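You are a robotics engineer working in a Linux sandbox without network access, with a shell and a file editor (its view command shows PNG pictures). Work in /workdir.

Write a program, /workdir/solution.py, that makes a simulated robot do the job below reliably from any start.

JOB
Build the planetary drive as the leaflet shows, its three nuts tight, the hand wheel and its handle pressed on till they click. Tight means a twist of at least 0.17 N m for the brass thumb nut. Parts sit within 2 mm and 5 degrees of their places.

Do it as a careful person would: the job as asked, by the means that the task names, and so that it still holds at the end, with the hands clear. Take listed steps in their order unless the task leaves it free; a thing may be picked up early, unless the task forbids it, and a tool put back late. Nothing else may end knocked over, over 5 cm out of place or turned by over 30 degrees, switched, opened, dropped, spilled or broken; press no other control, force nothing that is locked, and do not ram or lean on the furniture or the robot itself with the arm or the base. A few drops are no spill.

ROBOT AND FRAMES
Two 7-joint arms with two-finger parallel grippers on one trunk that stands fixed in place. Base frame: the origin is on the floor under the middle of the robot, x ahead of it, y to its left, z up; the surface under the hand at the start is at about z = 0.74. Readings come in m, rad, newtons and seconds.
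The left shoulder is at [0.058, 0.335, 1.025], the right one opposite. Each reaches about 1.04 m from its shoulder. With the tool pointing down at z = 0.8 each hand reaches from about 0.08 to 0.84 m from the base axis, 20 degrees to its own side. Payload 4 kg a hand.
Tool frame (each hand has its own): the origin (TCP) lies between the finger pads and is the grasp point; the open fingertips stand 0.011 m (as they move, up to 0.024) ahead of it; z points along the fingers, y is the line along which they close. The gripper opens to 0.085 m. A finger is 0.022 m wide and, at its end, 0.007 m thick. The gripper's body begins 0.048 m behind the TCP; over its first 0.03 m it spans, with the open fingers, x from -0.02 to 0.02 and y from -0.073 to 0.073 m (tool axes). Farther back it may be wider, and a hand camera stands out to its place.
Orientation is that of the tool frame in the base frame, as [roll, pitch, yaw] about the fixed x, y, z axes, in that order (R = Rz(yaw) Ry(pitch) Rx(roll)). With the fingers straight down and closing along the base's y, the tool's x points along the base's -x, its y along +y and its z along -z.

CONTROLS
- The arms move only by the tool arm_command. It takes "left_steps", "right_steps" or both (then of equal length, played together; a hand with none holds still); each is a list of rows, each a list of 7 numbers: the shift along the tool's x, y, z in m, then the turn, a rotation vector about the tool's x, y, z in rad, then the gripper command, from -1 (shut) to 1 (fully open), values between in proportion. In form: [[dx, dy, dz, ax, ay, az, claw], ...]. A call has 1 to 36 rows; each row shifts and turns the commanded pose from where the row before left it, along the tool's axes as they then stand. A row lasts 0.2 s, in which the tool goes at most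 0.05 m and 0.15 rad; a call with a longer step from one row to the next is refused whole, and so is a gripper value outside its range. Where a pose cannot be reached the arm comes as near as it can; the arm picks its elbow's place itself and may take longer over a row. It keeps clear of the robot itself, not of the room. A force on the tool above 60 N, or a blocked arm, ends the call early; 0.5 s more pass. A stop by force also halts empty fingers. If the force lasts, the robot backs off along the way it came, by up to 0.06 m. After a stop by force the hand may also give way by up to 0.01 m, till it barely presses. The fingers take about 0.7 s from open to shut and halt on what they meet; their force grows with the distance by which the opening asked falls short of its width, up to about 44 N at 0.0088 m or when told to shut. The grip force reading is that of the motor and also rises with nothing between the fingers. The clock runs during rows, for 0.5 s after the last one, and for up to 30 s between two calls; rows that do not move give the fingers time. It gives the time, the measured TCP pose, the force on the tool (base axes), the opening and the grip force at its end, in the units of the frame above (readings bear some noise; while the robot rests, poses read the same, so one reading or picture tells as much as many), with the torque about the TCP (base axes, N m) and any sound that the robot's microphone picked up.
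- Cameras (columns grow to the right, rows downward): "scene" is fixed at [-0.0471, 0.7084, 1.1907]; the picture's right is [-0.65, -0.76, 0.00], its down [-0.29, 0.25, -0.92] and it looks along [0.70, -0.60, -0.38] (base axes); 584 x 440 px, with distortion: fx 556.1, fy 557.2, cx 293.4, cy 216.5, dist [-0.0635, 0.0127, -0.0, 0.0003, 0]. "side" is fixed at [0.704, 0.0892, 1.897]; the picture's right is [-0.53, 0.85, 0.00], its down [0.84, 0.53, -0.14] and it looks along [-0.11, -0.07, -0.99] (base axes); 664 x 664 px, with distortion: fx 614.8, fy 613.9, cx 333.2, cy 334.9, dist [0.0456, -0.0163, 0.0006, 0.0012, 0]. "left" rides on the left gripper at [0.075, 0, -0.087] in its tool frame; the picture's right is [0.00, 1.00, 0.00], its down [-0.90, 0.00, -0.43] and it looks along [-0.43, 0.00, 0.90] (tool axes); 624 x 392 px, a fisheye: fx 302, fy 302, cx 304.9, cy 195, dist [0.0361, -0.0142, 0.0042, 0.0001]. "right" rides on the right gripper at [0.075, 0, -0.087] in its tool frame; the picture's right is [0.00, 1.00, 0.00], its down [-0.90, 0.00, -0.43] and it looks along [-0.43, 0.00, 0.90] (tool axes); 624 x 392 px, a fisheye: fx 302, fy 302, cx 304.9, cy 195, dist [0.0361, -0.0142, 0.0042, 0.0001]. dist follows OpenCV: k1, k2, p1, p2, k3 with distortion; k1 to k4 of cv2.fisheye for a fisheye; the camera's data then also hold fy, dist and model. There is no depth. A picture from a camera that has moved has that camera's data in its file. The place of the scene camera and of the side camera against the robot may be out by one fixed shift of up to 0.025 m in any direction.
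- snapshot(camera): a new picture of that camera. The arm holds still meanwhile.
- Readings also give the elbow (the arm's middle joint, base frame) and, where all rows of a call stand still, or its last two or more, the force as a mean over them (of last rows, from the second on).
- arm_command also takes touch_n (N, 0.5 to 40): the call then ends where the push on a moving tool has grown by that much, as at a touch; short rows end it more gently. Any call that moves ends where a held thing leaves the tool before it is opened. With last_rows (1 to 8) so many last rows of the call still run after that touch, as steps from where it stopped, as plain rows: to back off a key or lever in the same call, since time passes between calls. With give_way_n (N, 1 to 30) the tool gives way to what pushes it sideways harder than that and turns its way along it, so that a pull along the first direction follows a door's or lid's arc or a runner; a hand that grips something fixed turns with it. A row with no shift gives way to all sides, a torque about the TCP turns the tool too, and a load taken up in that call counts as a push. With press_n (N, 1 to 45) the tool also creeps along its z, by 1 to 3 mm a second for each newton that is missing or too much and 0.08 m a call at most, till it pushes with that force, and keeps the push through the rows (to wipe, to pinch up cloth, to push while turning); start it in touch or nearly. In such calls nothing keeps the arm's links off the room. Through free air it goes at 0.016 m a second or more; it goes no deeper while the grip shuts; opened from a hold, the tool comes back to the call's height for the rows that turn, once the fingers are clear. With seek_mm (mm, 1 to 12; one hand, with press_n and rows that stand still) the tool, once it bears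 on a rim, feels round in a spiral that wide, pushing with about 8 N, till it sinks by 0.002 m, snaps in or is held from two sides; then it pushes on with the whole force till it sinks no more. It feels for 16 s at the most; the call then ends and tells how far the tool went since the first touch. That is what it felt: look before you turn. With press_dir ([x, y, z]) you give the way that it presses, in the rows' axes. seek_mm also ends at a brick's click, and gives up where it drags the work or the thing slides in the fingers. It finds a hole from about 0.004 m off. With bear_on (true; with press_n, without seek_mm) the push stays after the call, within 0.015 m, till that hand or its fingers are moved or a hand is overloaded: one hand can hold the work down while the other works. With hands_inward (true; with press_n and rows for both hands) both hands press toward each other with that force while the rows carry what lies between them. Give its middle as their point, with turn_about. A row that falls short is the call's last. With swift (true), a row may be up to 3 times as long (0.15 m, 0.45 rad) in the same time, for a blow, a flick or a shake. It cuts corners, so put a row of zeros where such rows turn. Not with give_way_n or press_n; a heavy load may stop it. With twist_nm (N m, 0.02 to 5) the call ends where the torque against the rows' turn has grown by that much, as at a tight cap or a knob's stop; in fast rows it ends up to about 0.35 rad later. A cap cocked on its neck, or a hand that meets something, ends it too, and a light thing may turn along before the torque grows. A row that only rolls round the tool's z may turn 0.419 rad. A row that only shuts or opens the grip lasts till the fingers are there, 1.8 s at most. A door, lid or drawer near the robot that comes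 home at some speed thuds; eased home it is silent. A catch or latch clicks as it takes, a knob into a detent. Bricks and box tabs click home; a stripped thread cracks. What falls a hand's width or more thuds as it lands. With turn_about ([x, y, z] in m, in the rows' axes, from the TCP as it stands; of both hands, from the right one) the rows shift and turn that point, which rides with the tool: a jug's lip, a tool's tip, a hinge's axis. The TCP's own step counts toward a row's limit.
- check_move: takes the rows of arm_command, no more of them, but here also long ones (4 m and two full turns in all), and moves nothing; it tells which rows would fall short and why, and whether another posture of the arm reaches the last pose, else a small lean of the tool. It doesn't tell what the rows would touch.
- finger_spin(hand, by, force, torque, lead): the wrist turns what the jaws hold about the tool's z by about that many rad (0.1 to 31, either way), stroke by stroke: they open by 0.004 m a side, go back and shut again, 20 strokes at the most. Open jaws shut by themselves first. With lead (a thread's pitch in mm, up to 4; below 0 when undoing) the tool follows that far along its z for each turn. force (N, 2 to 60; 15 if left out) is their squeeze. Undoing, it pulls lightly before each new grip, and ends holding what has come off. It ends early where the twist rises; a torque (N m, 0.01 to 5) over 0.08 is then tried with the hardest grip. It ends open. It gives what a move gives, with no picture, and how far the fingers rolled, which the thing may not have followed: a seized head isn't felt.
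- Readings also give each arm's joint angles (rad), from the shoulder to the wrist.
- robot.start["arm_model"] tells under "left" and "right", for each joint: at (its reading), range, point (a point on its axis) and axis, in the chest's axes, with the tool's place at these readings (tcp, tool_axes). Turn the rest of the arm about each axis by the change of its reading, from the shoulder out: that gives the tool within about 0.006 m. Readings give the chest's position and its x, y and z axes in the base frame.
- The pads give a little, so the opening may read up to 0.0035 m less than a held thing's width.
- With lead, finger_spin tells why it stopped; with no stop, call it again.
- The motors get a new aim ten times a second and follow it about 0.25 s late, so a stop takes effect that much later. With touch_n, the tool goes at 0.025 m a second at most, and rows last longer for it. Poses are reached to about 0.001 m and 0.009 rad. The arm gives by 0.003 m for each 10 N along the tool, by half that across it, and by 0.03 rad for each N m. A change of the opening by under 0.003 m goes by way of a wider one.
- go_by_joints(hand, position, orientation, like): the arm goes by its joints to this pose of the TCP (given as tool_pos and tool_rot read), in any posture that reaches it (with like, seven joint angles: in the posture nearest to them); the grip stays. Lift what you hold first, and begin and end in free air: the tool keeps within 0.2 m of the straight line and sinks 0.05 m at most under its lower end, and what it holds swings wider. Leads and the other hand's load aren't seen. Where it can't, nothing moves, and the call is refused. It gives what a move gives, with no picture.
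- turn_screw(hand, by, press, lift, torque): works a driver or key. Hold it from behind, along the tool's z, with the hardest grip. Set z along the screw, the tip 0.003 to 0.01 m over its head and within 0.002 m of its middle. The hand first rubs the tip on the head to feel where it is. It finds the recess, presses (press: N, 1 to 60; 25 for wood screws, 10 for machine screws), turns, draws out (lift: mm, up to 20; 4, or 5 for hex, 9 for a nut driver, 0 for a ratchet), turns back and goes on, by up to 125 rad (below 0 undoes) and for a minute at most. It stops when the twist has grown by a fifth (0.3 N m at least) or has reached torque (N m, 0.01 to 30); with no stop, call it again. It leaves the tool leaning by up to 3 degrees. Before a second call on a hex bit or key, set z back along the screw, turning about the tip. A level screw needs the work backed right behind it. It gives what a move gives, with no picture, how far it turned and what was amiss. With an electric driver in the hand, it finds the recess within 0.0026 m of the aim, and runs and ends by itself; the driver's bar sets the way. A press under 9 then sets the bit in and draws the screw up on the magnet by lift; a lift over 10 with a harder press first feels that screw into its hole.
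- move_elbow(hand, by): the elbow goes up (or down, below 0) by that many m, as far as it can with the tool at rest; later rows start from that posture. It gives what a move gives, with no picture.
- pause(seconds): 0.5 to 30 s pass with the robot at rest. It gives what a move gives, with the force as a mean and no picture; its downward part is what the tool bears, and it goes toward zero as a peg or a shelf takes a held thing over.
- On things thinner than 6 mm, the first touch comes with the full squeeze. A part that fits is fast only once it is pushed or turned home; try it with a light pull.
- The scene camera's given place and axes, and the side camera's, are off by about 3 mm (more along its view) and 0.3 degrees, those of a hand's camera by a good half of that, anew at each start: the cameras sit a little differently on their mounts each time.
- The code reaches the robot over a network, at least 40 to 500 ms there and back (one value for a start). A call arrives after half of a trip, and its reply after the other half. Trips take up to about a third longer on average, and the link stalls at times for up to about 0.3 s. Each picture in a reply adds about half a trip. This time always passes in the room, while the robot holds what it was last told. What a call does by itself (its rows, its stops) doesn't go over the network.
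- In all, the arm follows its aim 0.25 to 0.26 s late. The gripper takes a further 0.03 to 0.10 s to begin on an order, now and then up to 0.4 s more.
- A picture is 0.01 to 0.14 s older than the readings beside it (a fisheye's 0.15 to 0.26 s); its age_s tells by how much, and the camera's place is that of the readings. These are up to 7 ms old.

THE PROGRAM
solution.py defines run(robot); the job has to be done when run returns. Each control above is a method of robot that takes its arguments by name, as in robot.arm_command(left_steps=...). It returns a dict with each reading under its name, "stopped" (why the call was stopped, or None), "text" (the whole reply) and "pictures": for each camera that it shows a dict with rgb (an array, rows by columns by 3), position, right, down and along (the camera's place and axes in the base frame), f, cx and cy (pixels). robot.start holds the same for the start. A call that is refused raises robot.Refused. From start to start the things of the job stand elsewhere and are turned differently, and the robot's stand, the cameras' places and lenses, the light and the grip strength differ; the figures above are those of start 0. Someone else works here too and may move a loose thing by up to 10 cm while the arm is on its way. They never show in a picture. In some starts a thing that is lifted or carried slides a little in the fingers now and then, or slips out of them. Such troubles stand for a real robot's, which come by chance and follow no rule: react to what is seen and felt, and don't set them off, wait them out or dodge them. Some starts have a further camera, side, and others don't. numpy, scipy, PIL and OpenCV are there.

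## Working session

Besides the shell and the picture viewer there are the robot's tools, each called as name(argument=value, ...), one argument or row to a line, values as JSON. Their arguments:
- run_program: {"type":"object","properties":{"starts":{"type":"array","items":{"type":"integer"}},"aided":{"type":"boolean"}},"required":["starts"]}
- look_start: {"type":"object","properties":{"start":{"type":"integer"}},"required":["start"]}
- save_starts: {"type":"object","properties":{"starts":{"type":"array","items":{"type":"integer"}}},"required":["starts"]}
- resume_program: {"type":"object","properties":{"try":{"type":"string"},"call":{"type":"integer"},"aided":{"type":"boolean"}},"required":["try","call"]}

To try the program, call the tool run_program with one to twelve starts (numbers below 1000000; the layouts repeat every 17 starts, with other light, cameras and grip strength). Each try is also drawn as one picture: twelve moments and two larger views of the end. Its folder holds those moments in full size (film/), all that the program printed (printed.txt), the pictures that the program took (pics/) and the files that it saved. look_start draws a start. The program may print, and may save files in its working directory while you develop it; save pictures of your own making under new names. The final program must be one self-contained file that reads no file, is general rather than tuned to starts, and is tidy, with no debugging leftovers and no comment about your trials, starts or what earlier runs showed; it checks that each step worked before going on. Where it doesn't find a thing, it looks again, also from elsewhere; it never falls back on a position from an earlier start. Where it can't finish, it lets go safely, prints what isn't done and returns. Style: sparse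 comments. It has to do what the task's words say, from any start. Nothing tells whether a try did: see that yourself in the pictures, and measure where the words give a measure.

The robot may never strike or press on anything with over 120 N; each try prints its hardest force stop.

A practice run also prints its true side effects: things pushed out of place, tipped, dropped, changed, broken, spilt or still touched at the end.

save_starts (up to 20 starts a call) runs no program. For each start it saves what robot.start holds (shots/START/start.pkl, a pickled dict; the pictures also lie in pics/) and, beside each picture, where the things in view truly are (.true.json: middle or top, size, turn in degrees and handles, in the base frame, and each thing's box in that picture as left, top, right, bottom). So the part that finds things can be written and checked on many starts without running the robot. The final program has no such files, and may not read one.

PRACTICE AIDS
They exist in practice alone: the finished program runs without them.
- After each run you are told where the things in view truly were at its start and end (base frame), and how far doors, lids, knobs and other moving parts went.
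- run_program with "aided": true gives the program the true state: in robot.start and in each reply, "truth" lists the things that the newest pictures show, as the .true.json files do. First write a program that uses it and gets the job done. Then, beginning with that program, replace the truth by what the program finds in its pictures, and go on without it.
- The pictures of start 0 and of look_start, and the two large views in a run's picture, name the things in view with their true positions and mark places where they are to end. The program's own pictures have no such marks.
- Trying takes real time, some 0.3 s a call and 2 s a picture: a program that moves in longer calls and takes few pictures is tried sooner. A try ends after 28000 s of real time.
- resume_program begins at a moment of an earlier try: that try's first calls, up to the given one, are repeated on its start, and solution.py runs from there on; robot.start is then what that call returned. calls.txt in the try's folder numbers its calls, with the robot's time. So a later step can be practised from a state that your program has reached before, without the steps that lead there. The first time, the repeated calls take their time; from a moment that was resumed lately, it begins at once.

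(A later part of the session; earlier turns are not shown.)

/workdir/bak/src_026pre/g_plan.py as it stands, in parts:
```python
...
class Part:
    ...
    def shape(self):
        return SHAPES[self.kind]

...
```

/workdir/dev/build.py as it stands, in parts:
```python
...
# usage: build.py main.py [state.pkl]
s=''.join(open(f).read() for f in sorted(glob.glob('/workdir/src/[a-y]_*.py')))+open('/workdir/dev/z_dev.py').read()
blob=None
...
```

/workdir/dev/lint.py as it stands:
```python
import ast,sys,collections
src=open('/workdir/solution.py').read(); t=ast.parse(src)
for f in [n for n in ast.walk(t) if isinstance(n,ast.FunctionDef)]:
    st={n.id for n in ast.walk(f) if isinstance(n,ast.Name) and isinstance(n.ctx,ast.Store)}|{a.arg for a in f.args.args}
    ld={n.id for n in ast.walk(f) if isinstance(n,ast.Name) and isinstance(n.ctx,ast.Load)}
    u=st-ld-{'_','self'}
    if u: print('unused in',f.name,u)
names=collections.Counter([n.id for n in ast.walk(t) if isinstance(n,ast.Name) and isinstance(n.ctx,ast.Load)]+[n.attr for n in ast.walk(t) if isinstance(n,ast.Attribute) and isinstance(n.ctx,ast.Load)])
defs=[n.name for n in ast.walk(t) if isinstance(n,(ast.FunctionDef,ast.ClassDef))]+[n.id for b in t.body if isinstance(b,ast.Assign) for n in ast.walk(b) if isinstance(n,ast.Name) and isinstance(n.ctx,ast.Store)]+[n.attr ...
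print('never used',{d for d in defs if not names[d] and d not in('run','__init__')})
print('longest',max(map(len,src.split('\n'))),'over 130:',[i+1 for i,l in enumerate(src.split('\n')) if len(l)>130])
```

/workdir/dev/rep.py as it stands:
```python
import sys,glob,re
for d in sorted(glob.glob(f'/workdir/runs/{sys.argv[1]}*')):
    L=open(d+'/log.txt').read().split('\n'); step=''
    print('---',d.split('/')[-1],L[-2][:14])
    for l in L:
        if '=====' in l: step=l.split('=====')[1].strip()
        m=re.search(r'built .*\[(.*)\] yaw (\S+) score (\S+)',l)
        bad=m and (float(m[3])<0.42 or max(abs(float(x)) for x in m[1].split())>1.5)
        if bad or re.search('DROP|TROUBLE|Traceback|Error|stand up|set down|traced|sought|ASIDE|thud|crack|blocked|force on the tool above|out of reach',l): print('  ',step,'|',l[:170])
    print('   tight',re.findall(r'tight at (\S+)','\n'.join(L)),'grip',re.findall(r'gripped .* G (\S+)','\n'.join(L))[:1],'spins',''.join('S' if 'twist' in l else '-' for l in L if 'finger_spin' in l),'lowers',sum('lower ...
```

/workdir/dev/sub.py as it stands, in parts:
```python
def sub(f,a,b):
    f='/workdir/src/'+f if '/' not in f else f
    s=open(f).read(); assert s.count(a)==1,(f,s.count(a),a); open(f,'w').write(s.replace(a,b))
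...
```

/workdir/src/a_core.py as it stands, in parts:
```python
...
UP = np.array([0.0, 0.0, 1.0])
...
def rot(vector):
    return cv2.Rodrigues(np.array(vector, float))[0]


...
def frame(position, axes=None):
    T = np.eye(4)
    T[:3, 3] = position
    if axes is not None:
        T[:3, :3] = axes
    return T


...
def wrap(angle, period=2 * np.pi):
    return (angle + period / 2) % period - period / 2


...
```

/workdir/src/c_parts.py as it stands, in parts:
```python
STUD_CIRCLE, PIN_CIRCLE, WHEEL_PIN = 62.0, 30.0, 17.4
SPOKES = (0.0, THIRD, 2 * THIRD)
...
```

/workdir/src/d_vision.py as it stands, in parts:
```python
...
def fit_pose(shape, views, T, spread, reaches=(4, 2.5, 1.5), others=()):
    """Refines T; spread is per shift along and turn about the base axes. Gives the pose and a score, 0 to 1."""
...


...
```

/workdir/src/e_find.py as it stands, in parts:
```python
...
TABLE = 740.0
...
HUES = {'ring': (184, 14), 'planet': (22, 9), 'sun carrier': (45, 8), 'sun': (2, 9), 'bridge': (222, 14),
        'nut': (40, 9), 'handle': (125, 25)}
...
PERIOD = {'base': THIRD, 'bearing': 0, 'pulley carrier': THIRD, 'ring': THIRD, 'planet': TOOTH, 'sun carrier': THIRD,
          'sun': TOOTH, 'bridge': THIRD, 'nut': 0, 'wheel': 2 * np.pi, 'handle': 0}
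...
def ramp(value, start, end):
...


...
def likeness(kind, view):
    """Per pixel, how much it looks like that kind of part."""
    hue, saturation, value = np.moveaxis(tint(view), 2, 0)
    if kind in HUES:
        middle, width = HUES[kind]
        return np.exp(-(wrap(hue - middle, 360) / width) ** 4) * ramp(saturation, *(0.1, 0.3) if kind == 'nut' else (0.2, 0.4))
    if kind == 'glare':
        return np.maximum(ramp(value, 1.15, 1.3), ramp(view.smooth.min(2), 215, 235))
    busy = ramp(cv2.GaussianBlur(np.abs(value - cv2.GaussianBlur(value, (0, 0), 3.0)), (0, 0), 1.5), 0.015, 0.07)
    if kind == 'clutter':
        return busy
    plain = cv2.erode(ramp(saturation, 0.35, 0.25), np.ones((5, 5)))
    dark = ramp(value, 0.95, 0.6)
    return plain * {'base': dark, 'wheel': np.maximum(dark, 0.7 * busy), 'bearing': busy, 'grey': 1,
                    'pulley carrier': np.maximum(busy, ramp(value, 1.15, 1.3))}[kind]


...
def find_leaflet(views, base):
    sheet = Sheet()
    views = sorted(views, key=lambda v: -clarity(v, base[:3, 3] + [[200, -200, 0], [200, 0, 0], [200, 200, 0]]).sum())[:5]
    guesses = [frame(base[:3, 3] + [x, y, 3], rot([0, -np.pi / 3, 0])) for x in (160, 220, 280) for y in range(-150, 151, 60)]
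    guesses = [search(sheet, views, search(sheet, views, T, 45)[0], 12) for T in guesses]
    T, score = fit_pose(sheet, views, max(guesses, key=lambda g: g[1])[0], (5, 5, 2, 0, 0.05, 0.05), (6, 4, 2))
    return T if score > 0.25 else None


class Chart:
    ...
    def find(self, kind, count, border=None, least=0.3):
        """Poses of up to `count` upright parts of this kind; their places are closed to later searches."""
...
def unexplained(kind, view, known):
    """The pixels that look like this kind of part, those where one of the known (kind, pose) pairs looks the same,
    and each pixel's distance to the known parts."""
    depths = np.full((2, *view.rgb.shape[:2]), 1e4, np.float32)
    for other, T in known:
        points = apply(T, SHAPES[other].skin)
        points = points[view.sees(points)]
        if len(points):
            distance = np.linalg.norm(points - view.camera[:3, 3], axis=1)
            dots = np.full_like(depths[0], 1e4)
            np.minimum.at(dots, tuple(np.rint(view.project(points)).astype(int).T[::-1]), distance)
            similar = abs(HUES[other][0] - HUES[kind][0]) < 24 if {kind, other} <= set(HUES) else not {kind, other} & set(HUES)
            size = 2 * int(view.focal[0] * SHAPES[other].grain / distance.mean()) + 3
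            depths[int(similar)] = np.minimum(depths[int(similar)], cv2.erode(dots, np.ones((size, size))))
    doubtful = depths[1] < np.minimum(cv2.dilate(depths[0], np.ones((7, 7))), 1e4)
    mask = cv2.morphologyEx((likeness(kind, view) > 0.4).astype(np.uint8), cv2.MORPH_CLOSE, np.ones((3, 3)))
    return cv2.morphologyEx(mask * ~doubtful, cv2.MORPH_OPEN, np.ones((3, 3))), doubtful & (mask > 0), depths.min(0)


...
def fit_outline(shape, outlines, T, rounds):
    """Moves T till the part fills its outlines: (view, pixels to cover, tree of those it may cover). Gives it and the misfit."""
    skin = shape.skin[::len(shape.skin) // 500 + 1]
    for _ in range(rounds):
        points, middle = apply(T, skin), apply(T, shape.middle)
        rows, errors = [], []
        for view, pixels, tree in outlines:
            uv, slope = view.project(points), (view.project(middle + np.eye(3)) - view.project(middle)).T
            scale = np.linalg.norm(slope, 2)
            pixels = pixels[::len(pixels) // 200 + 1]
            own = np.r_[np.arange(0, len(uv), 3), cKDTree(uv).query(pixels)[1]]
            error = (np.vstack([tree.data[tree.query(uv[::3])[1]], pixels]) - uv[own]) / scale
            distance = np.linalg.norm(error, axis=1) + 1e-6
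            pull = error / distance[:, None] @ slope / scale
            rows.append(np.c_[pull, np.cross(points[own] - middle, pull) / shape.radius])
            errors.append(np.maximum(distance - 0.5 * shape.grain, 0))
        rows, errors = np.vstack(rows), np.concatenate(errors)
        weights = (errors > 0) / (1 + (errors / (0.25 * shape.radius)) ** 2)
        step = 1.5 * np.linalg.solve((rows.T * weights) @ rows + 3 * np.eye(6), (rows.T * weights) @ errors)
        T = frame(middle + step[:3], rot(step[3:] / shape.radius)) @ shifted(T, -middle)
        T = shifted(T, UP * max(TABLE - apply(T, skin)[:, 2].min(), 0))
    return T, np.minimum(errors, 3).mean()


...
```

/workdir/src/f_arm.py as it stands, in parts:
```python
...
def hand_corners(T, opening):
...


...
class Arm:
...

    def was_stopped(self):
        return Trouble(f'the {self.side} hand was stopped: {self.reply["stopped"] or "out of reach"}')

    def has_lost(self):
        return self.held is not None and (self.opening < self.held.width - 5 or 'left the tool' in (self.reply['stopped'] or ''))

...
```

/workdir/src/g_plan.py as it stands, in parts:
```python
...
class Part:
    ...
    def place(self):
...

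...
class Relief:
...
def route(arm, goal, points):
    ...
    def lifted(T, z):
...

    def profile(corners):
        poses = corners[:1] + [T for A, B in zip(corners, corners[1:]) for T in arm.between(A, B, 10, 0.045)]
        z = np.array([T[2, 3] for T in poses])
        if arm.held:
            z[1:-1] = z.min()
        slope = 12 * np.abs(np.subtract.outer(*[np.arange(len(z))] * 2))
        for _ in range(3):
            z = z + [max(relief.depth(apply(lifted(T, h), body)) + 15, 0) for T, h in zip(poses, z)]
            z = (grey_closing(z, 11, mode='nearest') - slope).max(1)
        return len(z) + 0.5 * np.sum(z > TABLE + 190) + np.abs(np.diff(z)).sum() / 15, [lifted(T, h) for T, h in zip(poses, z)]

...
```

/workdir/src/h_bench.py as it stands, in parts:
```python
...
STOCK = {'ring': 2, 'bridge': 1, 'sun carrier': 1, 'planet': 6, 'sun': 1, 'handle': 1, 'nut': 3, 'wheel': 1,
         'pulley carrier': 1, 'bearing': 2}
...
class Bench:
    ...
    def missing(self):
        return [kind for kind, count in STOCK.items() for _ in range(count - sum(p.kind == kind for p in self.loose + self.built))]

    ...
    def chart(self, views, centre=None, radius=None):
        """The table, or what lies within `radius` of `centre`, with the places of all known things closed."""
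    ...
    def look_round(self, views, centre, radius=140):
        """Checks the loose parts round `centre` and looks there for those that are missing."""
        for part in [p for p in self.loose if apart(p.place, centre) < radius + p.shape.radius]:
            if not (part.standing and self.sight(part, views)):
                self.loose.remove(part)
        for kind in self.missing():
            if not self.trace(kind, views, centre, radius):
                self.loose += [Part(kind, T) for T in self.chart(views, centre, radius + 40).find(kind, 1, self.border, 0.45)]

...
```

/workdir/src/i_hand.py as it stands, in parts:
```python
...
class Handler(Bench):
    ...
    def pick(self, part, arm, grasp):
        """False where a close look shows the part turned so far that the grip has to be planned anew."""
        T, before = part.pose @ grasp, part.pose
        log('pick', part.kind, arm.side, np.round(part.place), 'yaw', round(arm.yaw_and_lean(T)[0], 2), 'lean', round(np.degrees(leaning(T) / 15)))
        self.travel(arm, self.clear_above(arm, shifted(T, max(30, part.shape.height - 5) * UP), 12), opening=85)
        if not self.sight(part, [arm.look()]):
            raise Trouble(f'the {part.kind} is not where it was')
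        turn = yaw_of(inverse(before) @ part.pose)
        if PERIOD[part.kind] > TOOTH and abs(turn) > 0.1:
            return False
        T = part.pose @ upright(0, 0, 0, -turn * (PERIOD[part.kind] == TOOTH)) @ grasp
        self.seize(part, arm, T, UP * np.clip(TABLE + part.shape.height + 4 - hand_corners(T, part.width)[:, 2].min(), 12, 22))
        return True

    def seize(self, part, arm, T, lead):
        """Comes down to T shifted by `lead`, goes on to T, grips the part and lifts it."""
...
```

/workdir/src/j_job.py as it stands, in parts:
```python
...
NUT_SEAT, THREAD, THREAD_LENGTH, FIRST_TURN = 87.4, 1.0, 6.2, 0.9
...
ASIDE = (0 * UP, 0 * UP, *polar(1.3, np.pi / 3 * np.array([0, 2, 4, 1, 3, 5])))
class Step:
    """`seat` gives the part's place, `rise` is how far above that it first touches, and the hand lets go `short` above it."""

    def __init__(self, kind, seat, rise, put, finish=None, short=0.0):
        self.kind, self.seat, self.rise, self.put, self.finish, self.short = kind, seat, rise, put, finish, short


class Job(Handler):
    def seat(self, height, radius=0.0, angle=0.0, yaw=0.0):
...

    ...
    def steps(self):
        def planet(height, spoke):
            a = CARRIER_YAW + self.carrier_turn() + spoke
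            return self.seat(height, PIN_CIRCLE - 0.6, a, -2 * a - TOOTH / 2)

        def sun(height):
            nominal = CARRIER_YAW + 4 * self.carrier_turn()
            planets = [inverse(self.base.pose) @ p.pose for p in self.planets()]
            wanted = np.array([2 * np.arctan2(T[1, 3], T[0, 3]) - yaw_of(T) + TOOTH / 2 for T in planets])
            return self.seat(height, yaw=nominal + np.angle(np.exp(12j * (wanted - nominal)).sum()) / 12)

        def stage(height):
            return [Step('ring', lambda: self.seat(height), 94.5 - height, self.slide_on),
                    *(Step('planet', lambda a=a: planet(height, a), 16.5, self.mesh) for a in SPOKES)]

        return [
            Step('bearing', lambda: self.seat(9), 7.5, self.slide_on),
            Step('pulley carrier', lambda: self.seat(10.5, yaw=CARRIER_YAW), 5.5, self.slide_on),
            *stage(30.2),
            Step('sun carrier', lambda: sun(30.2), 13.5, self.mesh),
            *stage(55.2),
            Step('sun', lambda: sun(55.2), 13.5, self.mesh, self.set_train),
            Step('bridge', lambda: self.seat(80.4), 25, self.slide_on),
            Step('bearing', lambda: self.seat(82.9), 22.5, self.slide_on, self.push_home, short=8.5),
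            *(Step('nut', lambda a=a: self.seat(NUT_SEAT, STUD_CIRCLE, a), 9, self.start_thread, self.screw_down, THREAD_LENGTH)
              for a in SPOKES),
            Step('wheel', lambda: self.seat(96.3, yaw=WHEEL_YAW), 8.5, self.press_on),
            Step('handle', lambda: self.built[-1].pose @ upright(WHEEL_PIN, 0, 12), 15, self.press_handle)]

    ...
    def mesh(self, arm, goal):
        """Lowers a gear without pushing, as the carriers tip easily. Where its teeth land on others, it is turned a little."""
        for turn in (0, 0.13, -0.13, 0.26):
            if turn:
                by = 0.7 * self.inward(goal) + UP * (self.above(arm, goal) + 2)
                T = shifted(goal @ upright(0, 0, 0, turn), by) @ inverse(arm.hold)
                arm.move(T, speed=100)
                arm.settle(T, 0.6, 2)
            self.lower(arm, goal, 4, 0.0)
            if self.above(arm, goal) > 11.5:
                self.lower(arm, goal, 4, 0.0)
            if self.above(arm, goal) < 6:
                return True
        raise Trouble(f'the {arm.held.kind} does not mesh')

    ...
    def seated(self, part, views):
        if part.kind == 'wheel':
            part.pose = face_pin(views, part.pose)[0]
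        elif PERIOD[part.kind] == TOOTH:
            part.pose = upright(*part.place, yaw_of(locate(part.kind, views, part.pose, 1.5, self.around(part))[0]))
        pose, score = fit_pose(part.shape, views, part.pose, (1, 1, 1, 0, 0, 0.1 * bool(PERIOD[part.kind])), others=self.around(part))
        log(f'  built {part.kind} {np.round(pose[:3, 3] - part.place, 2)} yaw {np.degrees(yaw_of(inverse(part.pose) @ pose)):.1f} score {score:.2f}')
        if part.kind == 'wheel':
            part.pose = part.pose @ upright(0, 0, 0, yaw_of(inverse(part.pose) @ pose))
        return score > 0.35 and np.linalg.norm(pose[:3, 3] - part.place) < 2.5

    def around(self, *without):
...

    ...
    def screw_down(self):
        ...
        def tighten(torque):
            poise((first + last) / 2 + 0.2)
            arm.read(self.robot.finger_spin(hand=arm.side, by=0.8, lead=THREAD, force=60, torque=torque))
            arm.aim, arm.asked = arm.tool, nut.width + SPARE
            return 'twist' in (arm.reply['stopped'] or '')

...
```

```bash
cd /workdir; cat > /tmp/e.py <<'E'
import sys; sys.path.insert(0,'/workdir/dev')
from sub import *
J='j_job.py'
sub('e_find.py','''        return np.exp(-(wrap(hue - middle, 360) / width) ** 4) * ramp(saturation, *(0.1, 0.3) if kind == 'nut' else (0.2, 0.4))''',
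'''        pale = 0.1 if kind == 'nut' else 0.2
        return np.exp(-(wrap(hue - middle, 360) / width) ** 4) * ramp(saturation, pale, pale + 0.2)''')
sub('e_find.py','''    guesses = [frame(base[:3, 3] + [x, y, 3], rot([0, -np.pi / 3, 0])) for x in (160, 220, 280) for y in range(-150, 151, 60)]''',
'''    slope = rot([0, -np.pi / 3, 0])
    guesses = [frame(base[:3, 3] + [x, y, 3], slope) for x in (160, 220, 280) for y in range(-150, 151, 60)]''')
sub('e_find.py','''            similar = abs(HUES[other][0] - HUES[kind][0]) < 24 if {kind, other} <= set(HUES) else not {kind, other} & set(HUES)
''','''            pair = {kind, other}
            similar = abs(HUES[other][0] - HUES[kind][0]) < 24 if pair <= set(HUES) else not pair & set(HUES)
''')
sub('e_find.py','''"""Moves T till the part fills its outlines: (view, pixels to cover, tree of those it may cover). Gives it and the misfit."""''',
'''"""Moves T till the part fills its outlines: (view, pixels to cover, tree of those it may cover).

    Gives the pose and the misfit."""''')
sub('f_arm.py','''        return self.held is not None and (self.opening < self.held.width - 5 or 'left the tool' in (self.reply['stopped'] or ''))''',
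'''        return self.held is not None and (self.opening < self.held.width - 5 or self.stopped_by('left the tool'))''')
sub('f_arm.py','''    def was_stopped(self):''','''    def stopped_by(self, words):
        return words in (self.reply['stopped'] or '')

    def was_stopped(self):''')
sub(J,'''return 'twist' in (arm.reply['stopped'] or '')''',"return arm.stopped_by('twist')")
sub('g_plan.py','''        return len(z) + 0.5 * np.sum(z > TABLE + 190) + np.abs(np.diff(z)).sum() / 15, [lifted(T, h) for T, h in zip(poses, z)]''',
'''        cost = len(z) + 0.5 * np.sum(z > TABLE + 190) + np.abs(np.diff(z)).sum() / 15
        return cost, [lifted(T, h) for T, h in zip(poses, z)]''')
sub('h_bench.py','''        return [kind for kind, count in STOCK.items() for _ in range(count - sum(p.kind == kind for p in self.loose + self.built))]''',
'''        known = [p.kind for p in self.loose + self.built]
        return [kind for kind, count in STOCK.items() for _ in range(count - known.count(kind))]''')
sub('h_bench.py','''                self.loose += [Part(kind, T) for T in self.chart(views, centre, radius + 40).find(kind, 1, self.border, 0.45)]''',
'''                chart = self.chart(views, centre, radius + 40)
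                self.loose += [Part(kind, T) for T in chart.find(kind, 1, self.border, 0.45)]''')
sub('i_hand.py','''        self.seize(part, arm, T, UP * np.clip(TABLE + part.shape.height + 4 - hand_corners(T, part.width)[:, 2].min(), 12, 22))''',
'''        depth = TABLE + part.shape.height - hand_corners(T, part.width)[:, 2].min()
        self.seize(part, arm, T, UP * np.clip(depth + 4, 12, 22))''')
sub(J,'''"""`seat` gives the part's place, `rise` is how far above that it first touches, and the hand lets go `short` above it."""''',
'''"""`seat` gives the part's place. It first touches `rise` above that, and the hand lets go `short` above it."""''')
sub(J,'''            *(Step('nut', lambda a=a: self.seat(NUT_SEAT, STUD_CIRCLE, a), 9, self.start_thread, self.screw_down, THREAD_LENGTH)
              for a in SPOKES),''','''            *(Step('nut', lambda a=a: self.seat(NUT_SEAT, STUD_CIRCLE, a), 9, self.start_thread, self.screw_down,
                   short=THREAD_LENGTH) for a in SPOKES),''')
sub(J,'''"""Lowers a gear without pushing, as the carriers tip easily. Where its teeth land on others, it is turned a little."""''',
'''"""Lowers a gear lightly, as the carriers tip easily. Where its teeth land on others, it is turned a little."""''')
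sub(J,'''        pose, score = fit_pose(part.shape, views, part.pose, (1, 1, 1, 0, 0, 0.1 * bool(PERIOD[part.kind])), others=self.around(part))''',
'''        spread = 1, 1, 1, 0, 0, 0.1 * bool(PERIOD[part.kind])
        pose, score = fit_pose(part.shape, views, part.pose, spread, others=self.around(part))''')
E
python /tmp/e.py; python dev/final.py; python dev/lint.py; python dev/build.py dev/main1.py
```

```text
1937 lines
unused in edges {'eye'}
never used set()
longest 124 over 130: []
```

run_program(
  starts=[130,131,132,133,134,135],
)

```text
start 130: the program ran to its end; ended at 1139 s after 618 calls; force stops 0; side effects: none; picture: runs/038_start130/film.png
truly, at the start (base frame, m): ball bearing middle [0.616, -0.226, 0.744], turned 104.0 degrees; ball bearing middle [0.567, 0.016, 0.744], turned -140.0 degrees; pulley carrier middle [0.422, 0.417, 0.758], turned 163.0 degrees; sun carrier middle [0.77, -0.294, 0.761], turned -103.0 degrees; ring gear middle [0.397, 0.12, 0.752], turned 20.0 degrees; planet gear middle [0.545, -0.163, 0.749], turned 176.0 degrees; planet gear middle [0.605, -0.372, 0.749], turned -54.0 degrees; planet gear middle [0.53, -0.256, 0.749], turned 164.0 degrees; ring gear middle [0.678, 0.29, 0.752], turned 161.0 degrees; planet gear middle [0.74, 0.078, 0.749], turned 60.0 degrees; planet gear middle [0.457, -0.22, 0.749], turned -76.0 degrees; planet gear middle [0.425, -0.016, 0.749], turned -86.0 degrees; sun gear middle [0.722, -0.17, 0.765], turned -115.0 degrees; bearing bridge middle [0.583, 0.488, 0.746], turned 175.0 degrees; brass thumb nut middle [0.521, -0.036, 0.747], turned 175.0 degrees; brass thumb nut middle [0.787, -0.208, 0.747], turned 45.0 degrees
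truly, at the end (base frame, m): ball bearing middle [0.615, 0.09, 0.753], turned 104.0 degrees; ball bearing middle [0.615, 0.09, 0.827], turned -140.0 degrees; pulley carrier middle [0.619, 0.096, 0.769], turned 149.0 degrees; sun carrier middle [0.608, 0.09, 0.791], turned -90.0 degrees; ring gear middle [0.611, 0.097, 0.783], turned 30.0 degrees; planet gear middle [0.63, 0.115, 0.779], turned 73.0 degrees; planet gear middle [0.63, 0.064, 0.804], turned -17.0 degrees; planet gear middle [0.585, 0.09, 0.804], turned 163.0 degrees; ring gear middle [0.611, 0.083, 0.808], turned 150.0 degrees; planet gear middle [0.63, 0.116, 0.804], turned 72.0 degrees; planet gear middle [0.586, 0.09, 0.779], turned -107.0 degrees; planet gear middle [0.63, 0.064, 0.779], turned -107.0 degrees; sun gear middle [0.615, 0.09, 0.82], turned -120.0 degrees; bearing bridge middle [0.608, 0.076, 0.827], turned 150.0 degrees; brass thumb nut middle [0.677, 0.09, 0.835], turned 173.0 degrees; brass thumb nut middle [0.584, 0.036, 0.835], turned 23.0 degrees
pulley carrier: the pulley carrier is not where it was
bearing: the bearing is not where it was
The drive is built.

start 131: the program ran to its end; ended at 991 s after 598 calls; force stops 0; side effects: none; picture: runs/038_start131/film.png
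truly, at the start (base frame, m): ball bearing middle [0.794, -0.361, 0.744], turned -141.0 degrees; ball bearing middle [0.615, -0.208, 0.744], turned 67.0 degrees; pulley carrier middle [0.387, 0.431, 0.758], turned 154.0 degrees; sun carrier middle [0.623, -0.074, 0.761], turned 93.0 degrees; ring gear middle [0.535, 0.225, 0.752], turned 86.0 degrees; planet gear middle [0.781, -0.113, 0.749], turned 128.0 degrees; planet gear middle [0.391, -0.117, 0.749], turned 3.0 degrees; planet gear middle [0.463, 0.02, 0.749], turned -157.0 degrees; ring gear middle [0.724, 0.232, 0.752], turned 55.0 degrees; planet gear middle [0.756, 0.062, 0.749], turned -24.0 degrees; planet gear middle [0.463, 0.105, 0.749], turned -93.0 degrees; planet gear middle [0.77, -0.26, 0.749], turned -176.0 degrees; sun gear middle [0.538, -0.131, 0.765], turned -142.0 degrees; bearing bridge middle [0.617, 0.431, 0.746], turned -2.0 degrees; brass thumb nut middle [0.559, -0.22, 0.747], turned -19.0 degrees; brass thumb nut middle [0.529, -0.023, 0.747], turned -122.0 degrees
truly, at the end (base frame, m): ball bearing middle [0.615, 0.04, 0.827], turned -144.0 degrees; ball bearing middle [0.615, 0.04, 0.753], turned 67.0 degrees; pulley carrier middle [0.619, 0.047, 0.769], turned 149.0 degrees; sun carrier middle [0.619, 0.046, 0.791], turned 150.0 degrees; ring gear middle [0.611, 0.048, 0.808], turned 30.0 degrees; planet gear middle [0.585, 0.04, 0.804], turned -167.0 degrees; planet gear middle [0.585, 0.041, 0.779], turned 44.0 degrees; planet gear middle [0.631, 0.066, 0.779], turned -164.0 degrees; ring gear middle [0.611, 0.048, 0.783], turned 30.0 degrees; planet gear middle [0.63, 0.014, 0.804], turned -44.0 degrees; planet gear middle [0.63, 0.014, 0.779], turned -133.0 degrees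; planet gear middle [0.63, 0.066, 0.804], turned -166.0 degrees; sun gear middle [0.615, 0.04, 0.82], turned -122.0 degrees; bearing bridge middle [0.608, 0.053, 0.827], turned 30.0 degrees; brass thumb nut middle [0.677, 0.04, 0.835], turned -39.0 degrees; brass thumb nut middle [0.584, 0.094, 0.835], turned -143.0 degrees
planet: the planet does not mesh
The drive is built.

start 132: the program ran to its end; ended at 1124 s after 565 calls; force stops 0; side effects: none; picture: runs/038_start132/film.png
truly, at the start (base frame, m): ball bearing middle [0.495, -0.151, 0.744], turned -14.0 degrees; ball bearing middle [0.628, -0.134, 0.744], turned -114.0 degrees; pulley carrier middle [0.541, 0.385, 0.758], turned 97.0 degrees; sun carrier middle [0.731, -0.205, 0.761], turned 117.0 degrees; ring gear middle [0.549, 0.245, 0.752], turned -34.0 degrees; planet gear middle [0.496, -0.024, 0.749], turned -80.0 degrees; planet gear middle [0.71, -0.105, 0.749], turned -99.0 degrees; planet gear middle [0.719, -0.461, 0.749], turned -7.0 degrees; ring gear middle [0.723, 0.192, 0.752], turned -96.0 degrees; planet gear middle [0.679, 0.081, 0.749], turned -55.0 degrees; planet gear middle [0.611, -0.246, 0.749], turned -85.0 degrees; planet gear middle [0.578, -0.454, 0.749], turned -16.0 degrees; sun gear middle [0.72, -0.292, 0.765], turned -6.0 degrees; bearing bridge middle [0.851, 0.398, 0.746], turned 75.0 degrees; brass thumb nut middle [0.591, -0.181, 0.747], turned 85.0 degrees; brass thumb nut middle [0.722, -0.042, 0.747], turned -33.0 degrees
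truly, at the end (base frame, m): ball bearing middle [0.615, -0.01, 0.827], turned -15.0 degrees; ball bearing middle [0.615, -0.01, 0.753], turned -114.0 degrees; pulley carrier middle [0.619, -0.016, 0.769], turned 31.0 degrees; sun carrier middle [0.618, -0.003, 0.791], turned 151.0 degrees; ring gear middle [0.623, -0.01, 0.808], turned -90.0 degrees; planet gear middle [0.629, 0.017, 0.779], turned -107.0 degrees; planet gear middle [0.629, 0.017, 0.804], turned -104.0 degrees; planet gear middle [0.585, -0.01, 0.804], turned -44.0 degrees; ring gear middle [0.623, -0.01, 0.783], turned -90.0 degrees; planet gear middle [0.585, -0.01, 0.779], turned -77.0 degrees; planet gear middle [0.63, -0.035, 0.779], turned 14.0 degrees; planet gear middle [0.63, -0.036, 0.804], turned 105.0 degrees; sun gear middle [0.615, -0.01, 0.82], turned -28.0 degrees; bearing bridge middle [0.607, 0.004, 0.827], turned 30.0 degrees; brass thumb nut middle [0.677, -0.01, 0.835], turned 67.0 degrees; brass thumb nut middle [0.584, 0.044, 0.835], turned -51.0 degrees
The drive is built.

start 133: the program ran to its end; ended at 1176 s after 655 calls; force stops 0; side effects: none; picture: runs/038_start133/film.png
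truly, at the start (base frame, m): ball bearing middle [0.458, -0.113, 0.744], turned -45.0 degrees; ball bearing middle [0.671, -0.114, 0.744], turned -48.0 degrees; pulley carrier middle [0.543, 0.412, 0.758], turned 90.0 degrees; sun carrier middle [0.49, 0.059, 0.761], turned -21.0 degrees; ring gear middle [0.56, 0.199, 0.752], turned -8.0 degrees; planet gear middle [0.758, -0.251, 0.749], turned 132.0 degrees; planet gear middle [0.399, -0.156, 0.749], turned -157.0 degrees; planet gear middle [0.601, -0.366, 0.749], turned -132.0 degrees; ring gear middle [0.759, 0.199, 0.752], turned 19.0 degrees; planet gear middle [0.743, -0.184, 0.749], turned -17.0 degrees; planet gear middle [0.805, -0.005, 0.749], turned 65.0 degrees; planet gear middle [0.957, -0.285, 0.749], turned -134.0 degrees; sun gear middle [0.659, -0.445, 0.765], turned 10.0 degrees; bearing bridge middle [0.808, 0.375, 0.746], turned 0.0 degrees; brass thumb nut middle [0.847, -0.231, 0.747], turned -166.0 degrees; brass thumb nut middle [0.742, 0.065, 0.747], turned 12.0 degrees
truly, at the end (base frame, m): ball bearing middle [0.665, -0.01, 0.753], turned -15.0 degrees; ball bearing middle [0.665, -0.01, 0.827], turned -52.0 degrees; pulley carrier middle [0.669, -0.017, 0.769], turned 30.0 degrees; sun carrier middle [0.669, -0.016, 0.791], turned 29.0 degrees; ring gear middle [0.661, -0.002, 0.808], turned 30.0 degrees; planet gear middle [0.68, 0.016, 0.804], turned 136.0 degrees; planet gear middle [0.68, 0.016, 0.779], turned -165.0 degrees; planet gear middle [0.635, -0.01, 0.779], turned -134.0 degrees; ring gear middle [0.661, -0.002, 0.783], turned 30.0 degrees; planet gear middle [0.68, -0.036, 0.779], turned 48.0 degrees; planet gear middle [0.635, -0.01, 0.804], turned 45.0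 degrees; planet gear middle [0.68, -0.036, 0.804], turned -164.0 degrees; sun gear middle [0.665, -0.009, 0.82], turned 31.0 degrees; bearing bridge middle [0.657, 0.004, 0.827], turned 30.0 degrees; brass thumb nut middle [0.634, -0.063, 0.835], turned 175.0 degrees; brass thumb nut middle [0.634, 0.044, 0.835], turned -10.0 degrees
bearing: the right hand was stopped: stopped in row 10 (right hand): the held thing left the tool; the commanded pose is now the measured one
The drive is built.

start 134: the program ran to its end; ended at 1168 s after 661 calls; force stops 0; side effects: none; picture: runs/038_start134/film.png
truly, at the start (base frame, m): ball bearing middle [0.359, -0.061, 0.744], turned -145.0 degrees; ball bearing middle [0.692, -0.405, 0.744], turned 11.0 degrees; pulley carrier middle [0.567, 0.334, 0.758], turned 125.0 degrees; sun carrier middle [0.664, -0.111, 0.761], turned -170.0 degrees; ring gear middle [0.578, 0.175, 0.752], turned -90.0 degrees; planet gear middle [0.453, 0.147, 0.749], turned -164.0 degrees; planet gear middle [0.529, -0.28, 0.749], turned 70.0 degrees; planet gear middle [0.429, -0.049, 0.749], turned 176.0 degrees; ring gear middle [0.73, 0.192, 0.752], turned -80.0 degrees; planet gear middle [0.97, -0.207, 0.749], turned -113.0 degrees; planet gear middle [0.523, -0.148, 0.749], turned -105.0 degrees; planet gear middle [0.754, -0.048, 0.749], turned -69.0 degrees; sun gear middle [0.705, -0.227, 0.765], turned -77.0 degrees; bearing bridge middle [0.755, 0.374, 0.746], turned -61.0 degrees; brass thumb nut middle [0.74, 0.046, 0.747], turned -36.0 degrees; brass thumb nut middle [0.751, -0.373, 0.747], turned 144.0 degrees
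truly, at the end (base frame, m): ball bearing middle [0.615, -0.01, 0.827], turned -140.0 degrees; ball bearing middle [0.615, -0.009, 0.753], turned 14.0 degrees; pulley carrier middle [0.619, -0.003, 0.769], turned 151.0 degrees; sun carrier middle [0.608, -0.009, 0.791], turned -89.0 degrees; ring gear middle [0.624, -0.01, 0.808], turned -90.0 degrees; planet gear middle [0.63, -0.035, 0.779], turned 163.0 degrees; planet gear middle [0.63, 0.017, 0.804], turned 41.0 degrees; planet gear middle [0.585, -0.009, 0.779], turned 137.0 degrees; ring gear middle [0.623, -0.01, 0.783], turned -90.0 degrees; planet gear middle [0.63, -0.035, 0.804], turned -167.0 degrees; planet gear middle [0.63, 0.017, 0.779], turned -108.0 degrees; planet gear middle [0.585, -0.01, 0.804], turned -16.0 degrees; sun gear middle [0.615, -0.01, 0.82], turned -26.0 degrees; bearing bridge middle [0.63, -0.01, 0.827], turned -90.0 degrees; brass thumb nut middle [0.677, -0.01, 0.835], turned -50.0 degrees; brass thumb nut middle [0.584, 0.044, 0.835], turned 142.0 degrees
The drive is built.

start 135: the program ran to its end; ended at 1029 s after 595 calls; force stops 0; side effects: none; picture: runs/038_start135/film.png
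truly, at the start (base frame, m): ball bearing middle [0.507, -0.092, 0.744], turned -141.0 degrees; ball bearing middle [0.723, -0.243, 0.744], turned -65.0 degrees; pulley carrier middle [0.559, 0.502, 0.758], turned 113.0 degrees; sun carrier middle [0.682, -0.064, 0.761], turned 10.0 degrees; ring gear middle [0.492, 0.292, 0.752], turned -34.0 degrees; planet gear middle [0.499, 0.109, 0.749], turned 72.0 degrees; planet gear middle [0.779, -0.036, 0.749], turned -55.0 degrees; planet gear middle [0.605, -0.026, 0.749], turned 96.0 degrees; ring gear middle [0.702, 0.267, 0.752], turned 124.0 degrees; planet gear middle [0.415, -0.197, 0.749], turned 139.0 degrees; planet gear middle [0.569, -0.098, 0.749], turned -38.0 degrees; planet gear middle [0.398, -0.114, 0.749], turned -136.0 degrees; sun gear middle [0.819, -0.262, 0.765], turned 63.0 degrees; bearing bridge middle [0.87, 0.414, 0.746], turned -93.0 degrees; brass thumb nut middle [0.732, 0.145, 0.747], turned -112.0 degrees; brass thumb nut middle [0.587, -0.32, 0.747], turned -122.0 degrees
truly, at the end (base frame, m): ball bearing middle [0.614, 0.09, 0.827], turned -138.0 degrees; ball bearing middle [0.615, 0.09, 0.753], turned -65.0 degrees; pulley carrier middle [0.618, 0.084, 0.769], turned 30.0 degrees; sun carrier middle [0.618, 0.084, 0.791], turned 32.0 degrees; ring gear middle [0.611, 0.097, 0.808], turned 30.0 degrees; planet gear middle [0.584, 0.089, 0.804], turned 44.0 degrees; planet gear middle [0.63, 0.065, 0.804], turned -20.0 degrees; planet gear middle [0.629, 0.117, 0.804], turned 127.0 degrees; ring gear middle [0.611, 0.083, 0.783], turned 150.0 degrees; planet gear middle [0.585, 0.09, 0.779], turned 104.0 degrees; planet gear middle [0.629, 0.117, 0.779], turned -76.0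 degrees; planet gear middle [0.63, 0.065, 0.779], turned 164.0 degrees; sun gear middle [0.614, 0.091, 0.82], turned 68.0 degrees; bearing bridge middle [0.63, 0.09, 0.827], turned -90.0 degrees; brass thumb nut middle [0.677, 0.09, 0.835], turned -126.0 degrees; brass thumb nut middle [0.584, 0.036, 0.835], turned -102.0 degrees
The drive is built.
```

```bash
cd /workdir; cp -r src bak/src_038; python dev/rep.py 038 | grep -v "set down" | cut -c1-170; grep -h "wheel off" runs/038*/log.txt | awk '{printf "%s ", $NF}'; echo; grep -h "^\[[0-9]* [0-9]*s\] [a-z ]* 0\.[0-9][0-9](" runs/038*/log.txt | grep -E " 0\.[23][0-9]\(" | cut -c1-150 | head -20
```

```text
--- 038_start130 [616 1132s]   
   1 pulley carrier | [62 109s] TROUBLE the pulley carrier is not where it was
   1 pulley carrier | [79 141s]   traced pulley carrier score 0.45 at [447.8 362.8 739.9] tilt 0
   13 bearing | [323 498s] TROUBLE the bearing is not where it was
   tight ['0.02', '-0.18', '-0.05'] grip ['30.9'] spins SSSSSS lowers 19
--- 038_start131 [596 985s]   b
   4 planet | [135 189s] TROUBLE the planet does not mesh
   18 handle | [596 985s]   built handle [-1.74 -0.55  0.77] yaw 0.0 score 0.48
   tight ['0.31', '0.26', '0.29'] grip ['34.4'] spins SSSSSS lowers 24
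--- 038_start132 [564 1119s]   
   tight ['0.51', '0.52', '0.51'] grip ['27.5'] spins SSSSSS lowers 24
--- 038_start133 [653 1171s]   
   0 bearing | [46 82s] TROUBLE the right hand was stopped: stopped in row 10 (right hand): the held thing left the tool; the commanded pose is now the measured one
   0 bearing | [55 96s]   built bearing [ 0.35 -1.02  0.25] yaw 0.0 score 0.14
   0 bearing | [63 113s]   traced bearing score 0.69 at [532.  -70.3 739.9] tilt 0
   13 bearing | [328 487s]   built bearing [-0.17 -0.87  1.57] yaw 0.0 score 0.80
   tight ['0.57', '0.61', '0.71'] grip ['34.7'] spins SSSSSS lowers 19
--- 038_start134 [660 1164s]   
   11 sun | [309 451s]   built sun [-1.15  0.43 -0.18] yaw 0.1 score 0.39
   18 handle | [618 1120s]   ASIDE after [0. 0. 0.]
   18 handle | [626 1128s]   ASIDE after [0. 0. 0.]
   18 handle | [635 1137s]   ASIDE after [1.3 0.  0. ]
   18 handle | [644 1146s]   ASIDE after [-0.6  1.1  0. ]
   tight ['0.06', '0.02', '0.05'] grip ['32.8'] spins SSSSSS lowers 25
--- 038_start135 [593 1023s]   
   tight ['0.35', '0.35', '0.35'] grip ['44.1'] spins SSSSSS lowers 19
5.2 6.3 2.3 -1.6 7.8 4.2 
[3 5s] base 0.50(614,40) 0.09(534,442) 0.04(476,443) 0.27(906,255) 0.09(659,-160) 0.11(501,329) 0.29(888,188)
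[44 72s] bearing 0.72(693,-404) 0.50(361,-62) 0.25(214,-291) 0.07(711,503) 0.01(236,277) 0.08(788,503) 0.00(964,292) 0.08(609,503)
```

```bash
cd /workdir; for d in runs/038*; do echo == $d; awk '/===== 17 wheel/,0' $d/log.txt | grep "built\|over seat\|lowered\|wheel off\|hold\|twist" | cut -c1-175 | sed 's/moved.*; free/free/'; done
```

```text
== runs/038_start130
[581 1086s]   hold fixed [0.  0.3 0. ] [ 0.4  0.  -4.1] 0.45; free [-0.6  0.3  1. ] [ 0.5 -1.4 -4. ] 0.50;
[587 1092s]   over seat: yaw 0.26 lean 6 [-0.71 -0.39 10.91] rot [-0.   0.   0.1] F [-0.2  0.3  0.2] w 53.7
[588 1094s]   lowered [ 0.98 -0.24 -0.39] rot [0.1 0.1 0.1] F [0.  0.9 1.4] w 53.7
[592 1098s]   built wheel [ 0.1  -0.38 -0.37] yaw 4.1 score 0.49
[604 1118s]   hold fixed [ 0.2 -0.2 -0. ] [0. 0. 0.] 0.39; free [-0.1 -0.2  0.2] [-0.  -0.4  0. ] 0.39;
[610 1124s]   over seat: yaw -4.45 lean 0 [ 0.54  1.02 18.01] rot [0.3 0.3 0.2] F [-0.2  0.6  0.4] w 18.8
[611 1127s]   lowered [ 1.66 -0.05  0.11] rot [0.2 0.3 0.2] F [-0.6 -1.2  0.2] w 18.8
[611 1127s]   wheel off by 5.2
[616 1132s]   built handle [-1.31 -0.27  0.34] yaw 0.0 score 0.60
== runs/038_start131
[570 955s]   hold fixed [-0.1  0.2 -0. ] [ 0.   0.  -2.8] 0.46; free [ 0.1  0.2 -0.2] [ 0.   0.4 -2.9] 0.46;
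[573 957s]   over seat: yaw -3.38 lean 0 [ 0.45  0.07 12.02] rot [0.4 0.1 0.2] F [-1.   0.1 -0.2] w 52.8
[574 959s]   lowered [ 0.35 -0.13 -0.48] rot [0.4 0.1 0.2] F [-0.5 -0.2  1.1] w 52.8
[578 963s]   built wheel [0.35 0.32 0.19] yaw -0.4 score 0.46
[589 977s]   hold fixed [0.2 0.1 0. ] [-0.  0. -0.] 0.54; free [ 0.1  0.1 -0.3] [-0. -1. -0.] 0.60;
[590 978s]   over seat: yaw -3.13 lean 12 [-0.09  0.1  17.8 ] rot [ 0.   0.2 -0.1] F [ 0.7 -0.1  0.7] w 18.7
[591 980s]   lowered [ 1.75 -0.08 -0.06] rot [ 0.2 -0.3 -0. ] F [-0.6  0.9  1.5] w 18.7
[591 980s]   wheel off by 6.3
[596 985s]   built handle [-1.74 -0.55  0.77] yaw 0.0 score 0.48
== runs/038_start132
[539 1078s]   hold fixed [-0.5 -0.  -0. ] [ 0.  -0.  -1.8] 0.42; free [-0.4  0.   0. ] [ 0.  -0.7 -1.7] 0.42;
[541 1080s]   over seat: yaw 1.57 lean 0 [ 0.33 -0.11 10.6 ] rot [ 0.2  0.1 -0.2] F [ 0.6  0.2 -0.6] w 54.0
[542 1082s]   lowered [ 0.13 -0.16 -0.9 ] rot [ 0.1  0.1 -0.1] F [-1.   1.1  0. ] w 54.0
[546 1087s]   built wheel [-0.24 -0.19 -0.28] yaw 5.1 score 0.50
[558 1110s]   hold fixed [-0.4  0.1 -0. ] [0. 0. 0.] 0.47; free [-0.1  0.1 -0.5] [-0. -0. -0.] 0.48;
[559 1112s]   over seat: yaw -4.44 lean 0 [-0.06  0.08 18.  ] rot [ 0.2 -0.3  0.3] F [-0.3  0.6 -1. ] w 18.9
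[560 1114s]   lowered [ 0.44  0.08 -1.2 ] rot [ 0.2 -0.3  0.3] F [-0.3 -0.7  0.5] w 18.9
[560 1114s]   wheel off by 2.3
[564 1119s]   built handle [-0.2  -0.76  0.5 ] yaw 0.0 score 0.59
== runs/038_start133
[628 1135s]   hold fixed [-0.4 -0.5 -0. ] [ 0.2  0.  -3.1] 0.39; free [ 0.3 -0.3 -1.1] [ 0.1  0.4 -3.1] 0.45;
[629 1136s]   over seat: yaw 4.48 lean 3 [ 0.19  0.25 12.95] rot [-0.  -0.2  0.1] F [0.8 0.1 0.8] w 52.8
[630 1138s]   lowered [-0.54 -0.26 -1.65] rot [-0.1 -0.4 -0.1] F [-1.3  1.1 10.4] w 52.8
[634 1142s]   built wheel [ 0.03  0.73 -0.1 ] yaw 2.1 score 0.54
[644 1161s]   hold fixed [ 0.1 -0.2 -0. ] [-0. -0. -0.] 0.39; free [ 0.5 -0.3 -0.4] [-0.   0.4  0. ] 0.40;
[648 1165s]   over seat: yaw -4.45 lean 0 [-0.3   0.28 18.36] rot [ 0.4 -0.2  0.3] F [-0.5 -0.3 -0.6] w 18.6
[649 1167s]   lowered [-0.4  -0.42 -1.14] rot [ 0.4 -0.2  0.4] F [-1.6 -1.1  0.8] w 18.6
[649 1167s]   wheel off by -1.6
[653 1171s]   built handle [-0.22 -0.54  0.27] yaw 0.0 score 0.60
== runs/038_start134
[596 1090s]   hold fixed [ 0.2 -0.1 -0. ] [-0.   0.  -0.2] 0.41; free [-0.4 -0.1  0.7] [ 0.  -0.9 -0.4] 0.42;
[597 1092s]   over seat: yaw -4.71 lean 0 [ 0.38  0.04 10.44] rot [-0.3 -0.1  0.1] F [-0.1 -0.1 -0.3] w 53.9
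[598 1093s]   lowered [ 0.11 -0.52 -0.46] rot [-0.2  0.1  0.1] F [-0.4 -0.5  0. ] w 53.9
[602 1098s]   built wheel [ 0.4  -0.12 -0.78] yaw 2.0 score 0.52
[611 1112s]   hold fixed [-0.6  0.6 -0.1] [0. 0. 0.] 0.24; free [-0.8 -0.9 -0.2] [ 0.  -0.4  0. ] 0.29;
[617 1118s]   over seat: yaw -3.66 lean 9 [ 0.13 -0.85 17.64] rot [-0.2  0.1 -0.3] F [ 0.6 -0.3  0.4] w 18.7
[618 1120s]   lowered [ 0.82 -0.77 13.34] rot [-0.2  0.1 -0.1] F [ 0.3 -0.4  3. ] w 18.7
[620 1121s]   hold fixed [-0.6 -0.2 -0.1] [0. 0. 0.] 0.26; free [-0.1 -0.9 -0.2] [0.  1.3 0. ] 0.28;
[625 1126s]   over seat: yaw -3.66 lean 9 [ 0.28 -0.39 18.74] rot [ 0.2 -0.1 -0.2] F [ 0.1 -0.2  0.5] w 18.7
[626 1128s]   lowered [ 0.77 -0.52 13.05] rot [ 0.2 -0.4 -0.2] F [-0.6  0.1  2.6] w 18.7
[628 1130s]   hold fixed [-0.6 -0.3 -0.1] [0. 0. 0.] 0.28; free [-0.7 -0.7 -0. ] [ 0. -0.  0.] 0.31;
[634 1136s]   over seat: yaw -3.66 lean 9 [ 0.84  0.09 18.96] rot [-0.2 -0.4  0.3] F [ 1.1 -0.1 -1.1] w 18.7
[635 1137s]   lowered [ 1.68 -1.03 13.48] rot [-0.2 -0.7  0.3] F [-0.5  0.2  1.4] w 18.7
[637 1139s]   hold fixed [-0.6 -0.5 -0.1] [0. 0. 0.] 0.33; free [-0.3 -0.7 -0.2] [0.  0.8 0. ] 0.32;
[643 1145s]   over seat: yaw -3.66 lean 9 [ 0.04 -0.9  18.04] rot [ 0.2 -0.1  0.2] F [0.2 0.3 0.9] w 18.7
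[644 1146s]   lowered [ 0.11 -1.23 13.16] rot [ 0.1 -0.5  0.2] F [ 0.4 -0.9  3. ] w 18.7
[646 1148s]   hold fixed [-0.  -0.2 -0. ] [-0. -0.  0.] 0.31; free [-0.  -0.3  0.1] [0.  0.2 0. ] 0.31;
[652 1154s]   over seat: yaw -3.66 lean 9 [ 0.54 -1.21 17.85] rot [-0.3 -0.3  0.2] F [-0.4 -0.1  0.4] w 18.7
[653 1156s]   lowered [ 1.31 -2.27 -0.83] rot [-0.4 -0.6  0.1] F [-0.5 -0.4  2.5] w 18.7
[654 1157s]   lowered [ 1.86 -2.46 -1.74] rot [-0.2 -0.5  0. ] F [-1.5 -2.6 12.4] w 18.7
[655 1158s]   lowered [ 3.28 -1.46 -3.02] rot [ 0.1 -1.   0.1] F [-0.6 -2.6 21.6] w 18.7
[655 1158s]   wheel off by 7.8
[660 1164s]   built handle [ 0.67 -0.67 -0.05] yaw 0.0 score 0.62
== runs/038_start135
[555 973s]   hold fixed [-0.   0.1 -0. ] [ 0.  -0.  -3.5] 0.47; free [-0.1  0.1  0.1] [ 0.1 -0.9 -3.7] 0.48;
[560 978s]   over seat: yaw -4.44 lean 0 [ 0.23  0.4  11.16] rot [0.  0.  0.4] F [-0.1 -0.2  0.2] w 53.7
[561 979s]   lowered [ 0.21  0.17 -0.94] rot [ 0.2 -0.2  0.4] F [-1.8 -0.9 10.2] w 53.7
[565 984s]   built wheel [ 0.19 -0.11  0.02] yaw -0.2 score 0.48
[581 1010s]   hold fixed [-0.4 -0.1 -0.1] [-0.  0.  0.] 0.54; free [-0.5 -0.1 -0.2] [ 0.  -0.7  0. ] 0.55;
[587 1016s]   over seat: yaw 2.89 lean 12 [ 0.14 -0.1  18.16] rot [ 0.  -0.   0.2] F [-0.4  0.5  0.1] w 18.6
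[588 1018s]   lowered [ 1.2  -1.51 -0.43] rot [-0.1 -0.1  0.2] F [0.1 0.1 1.5] w 18.6
[588 1018s]   wheel off by 4.2
[593 1023s]   built handle [-1.08 -0.09  0.51] yaw 0.0 score 0.60
```

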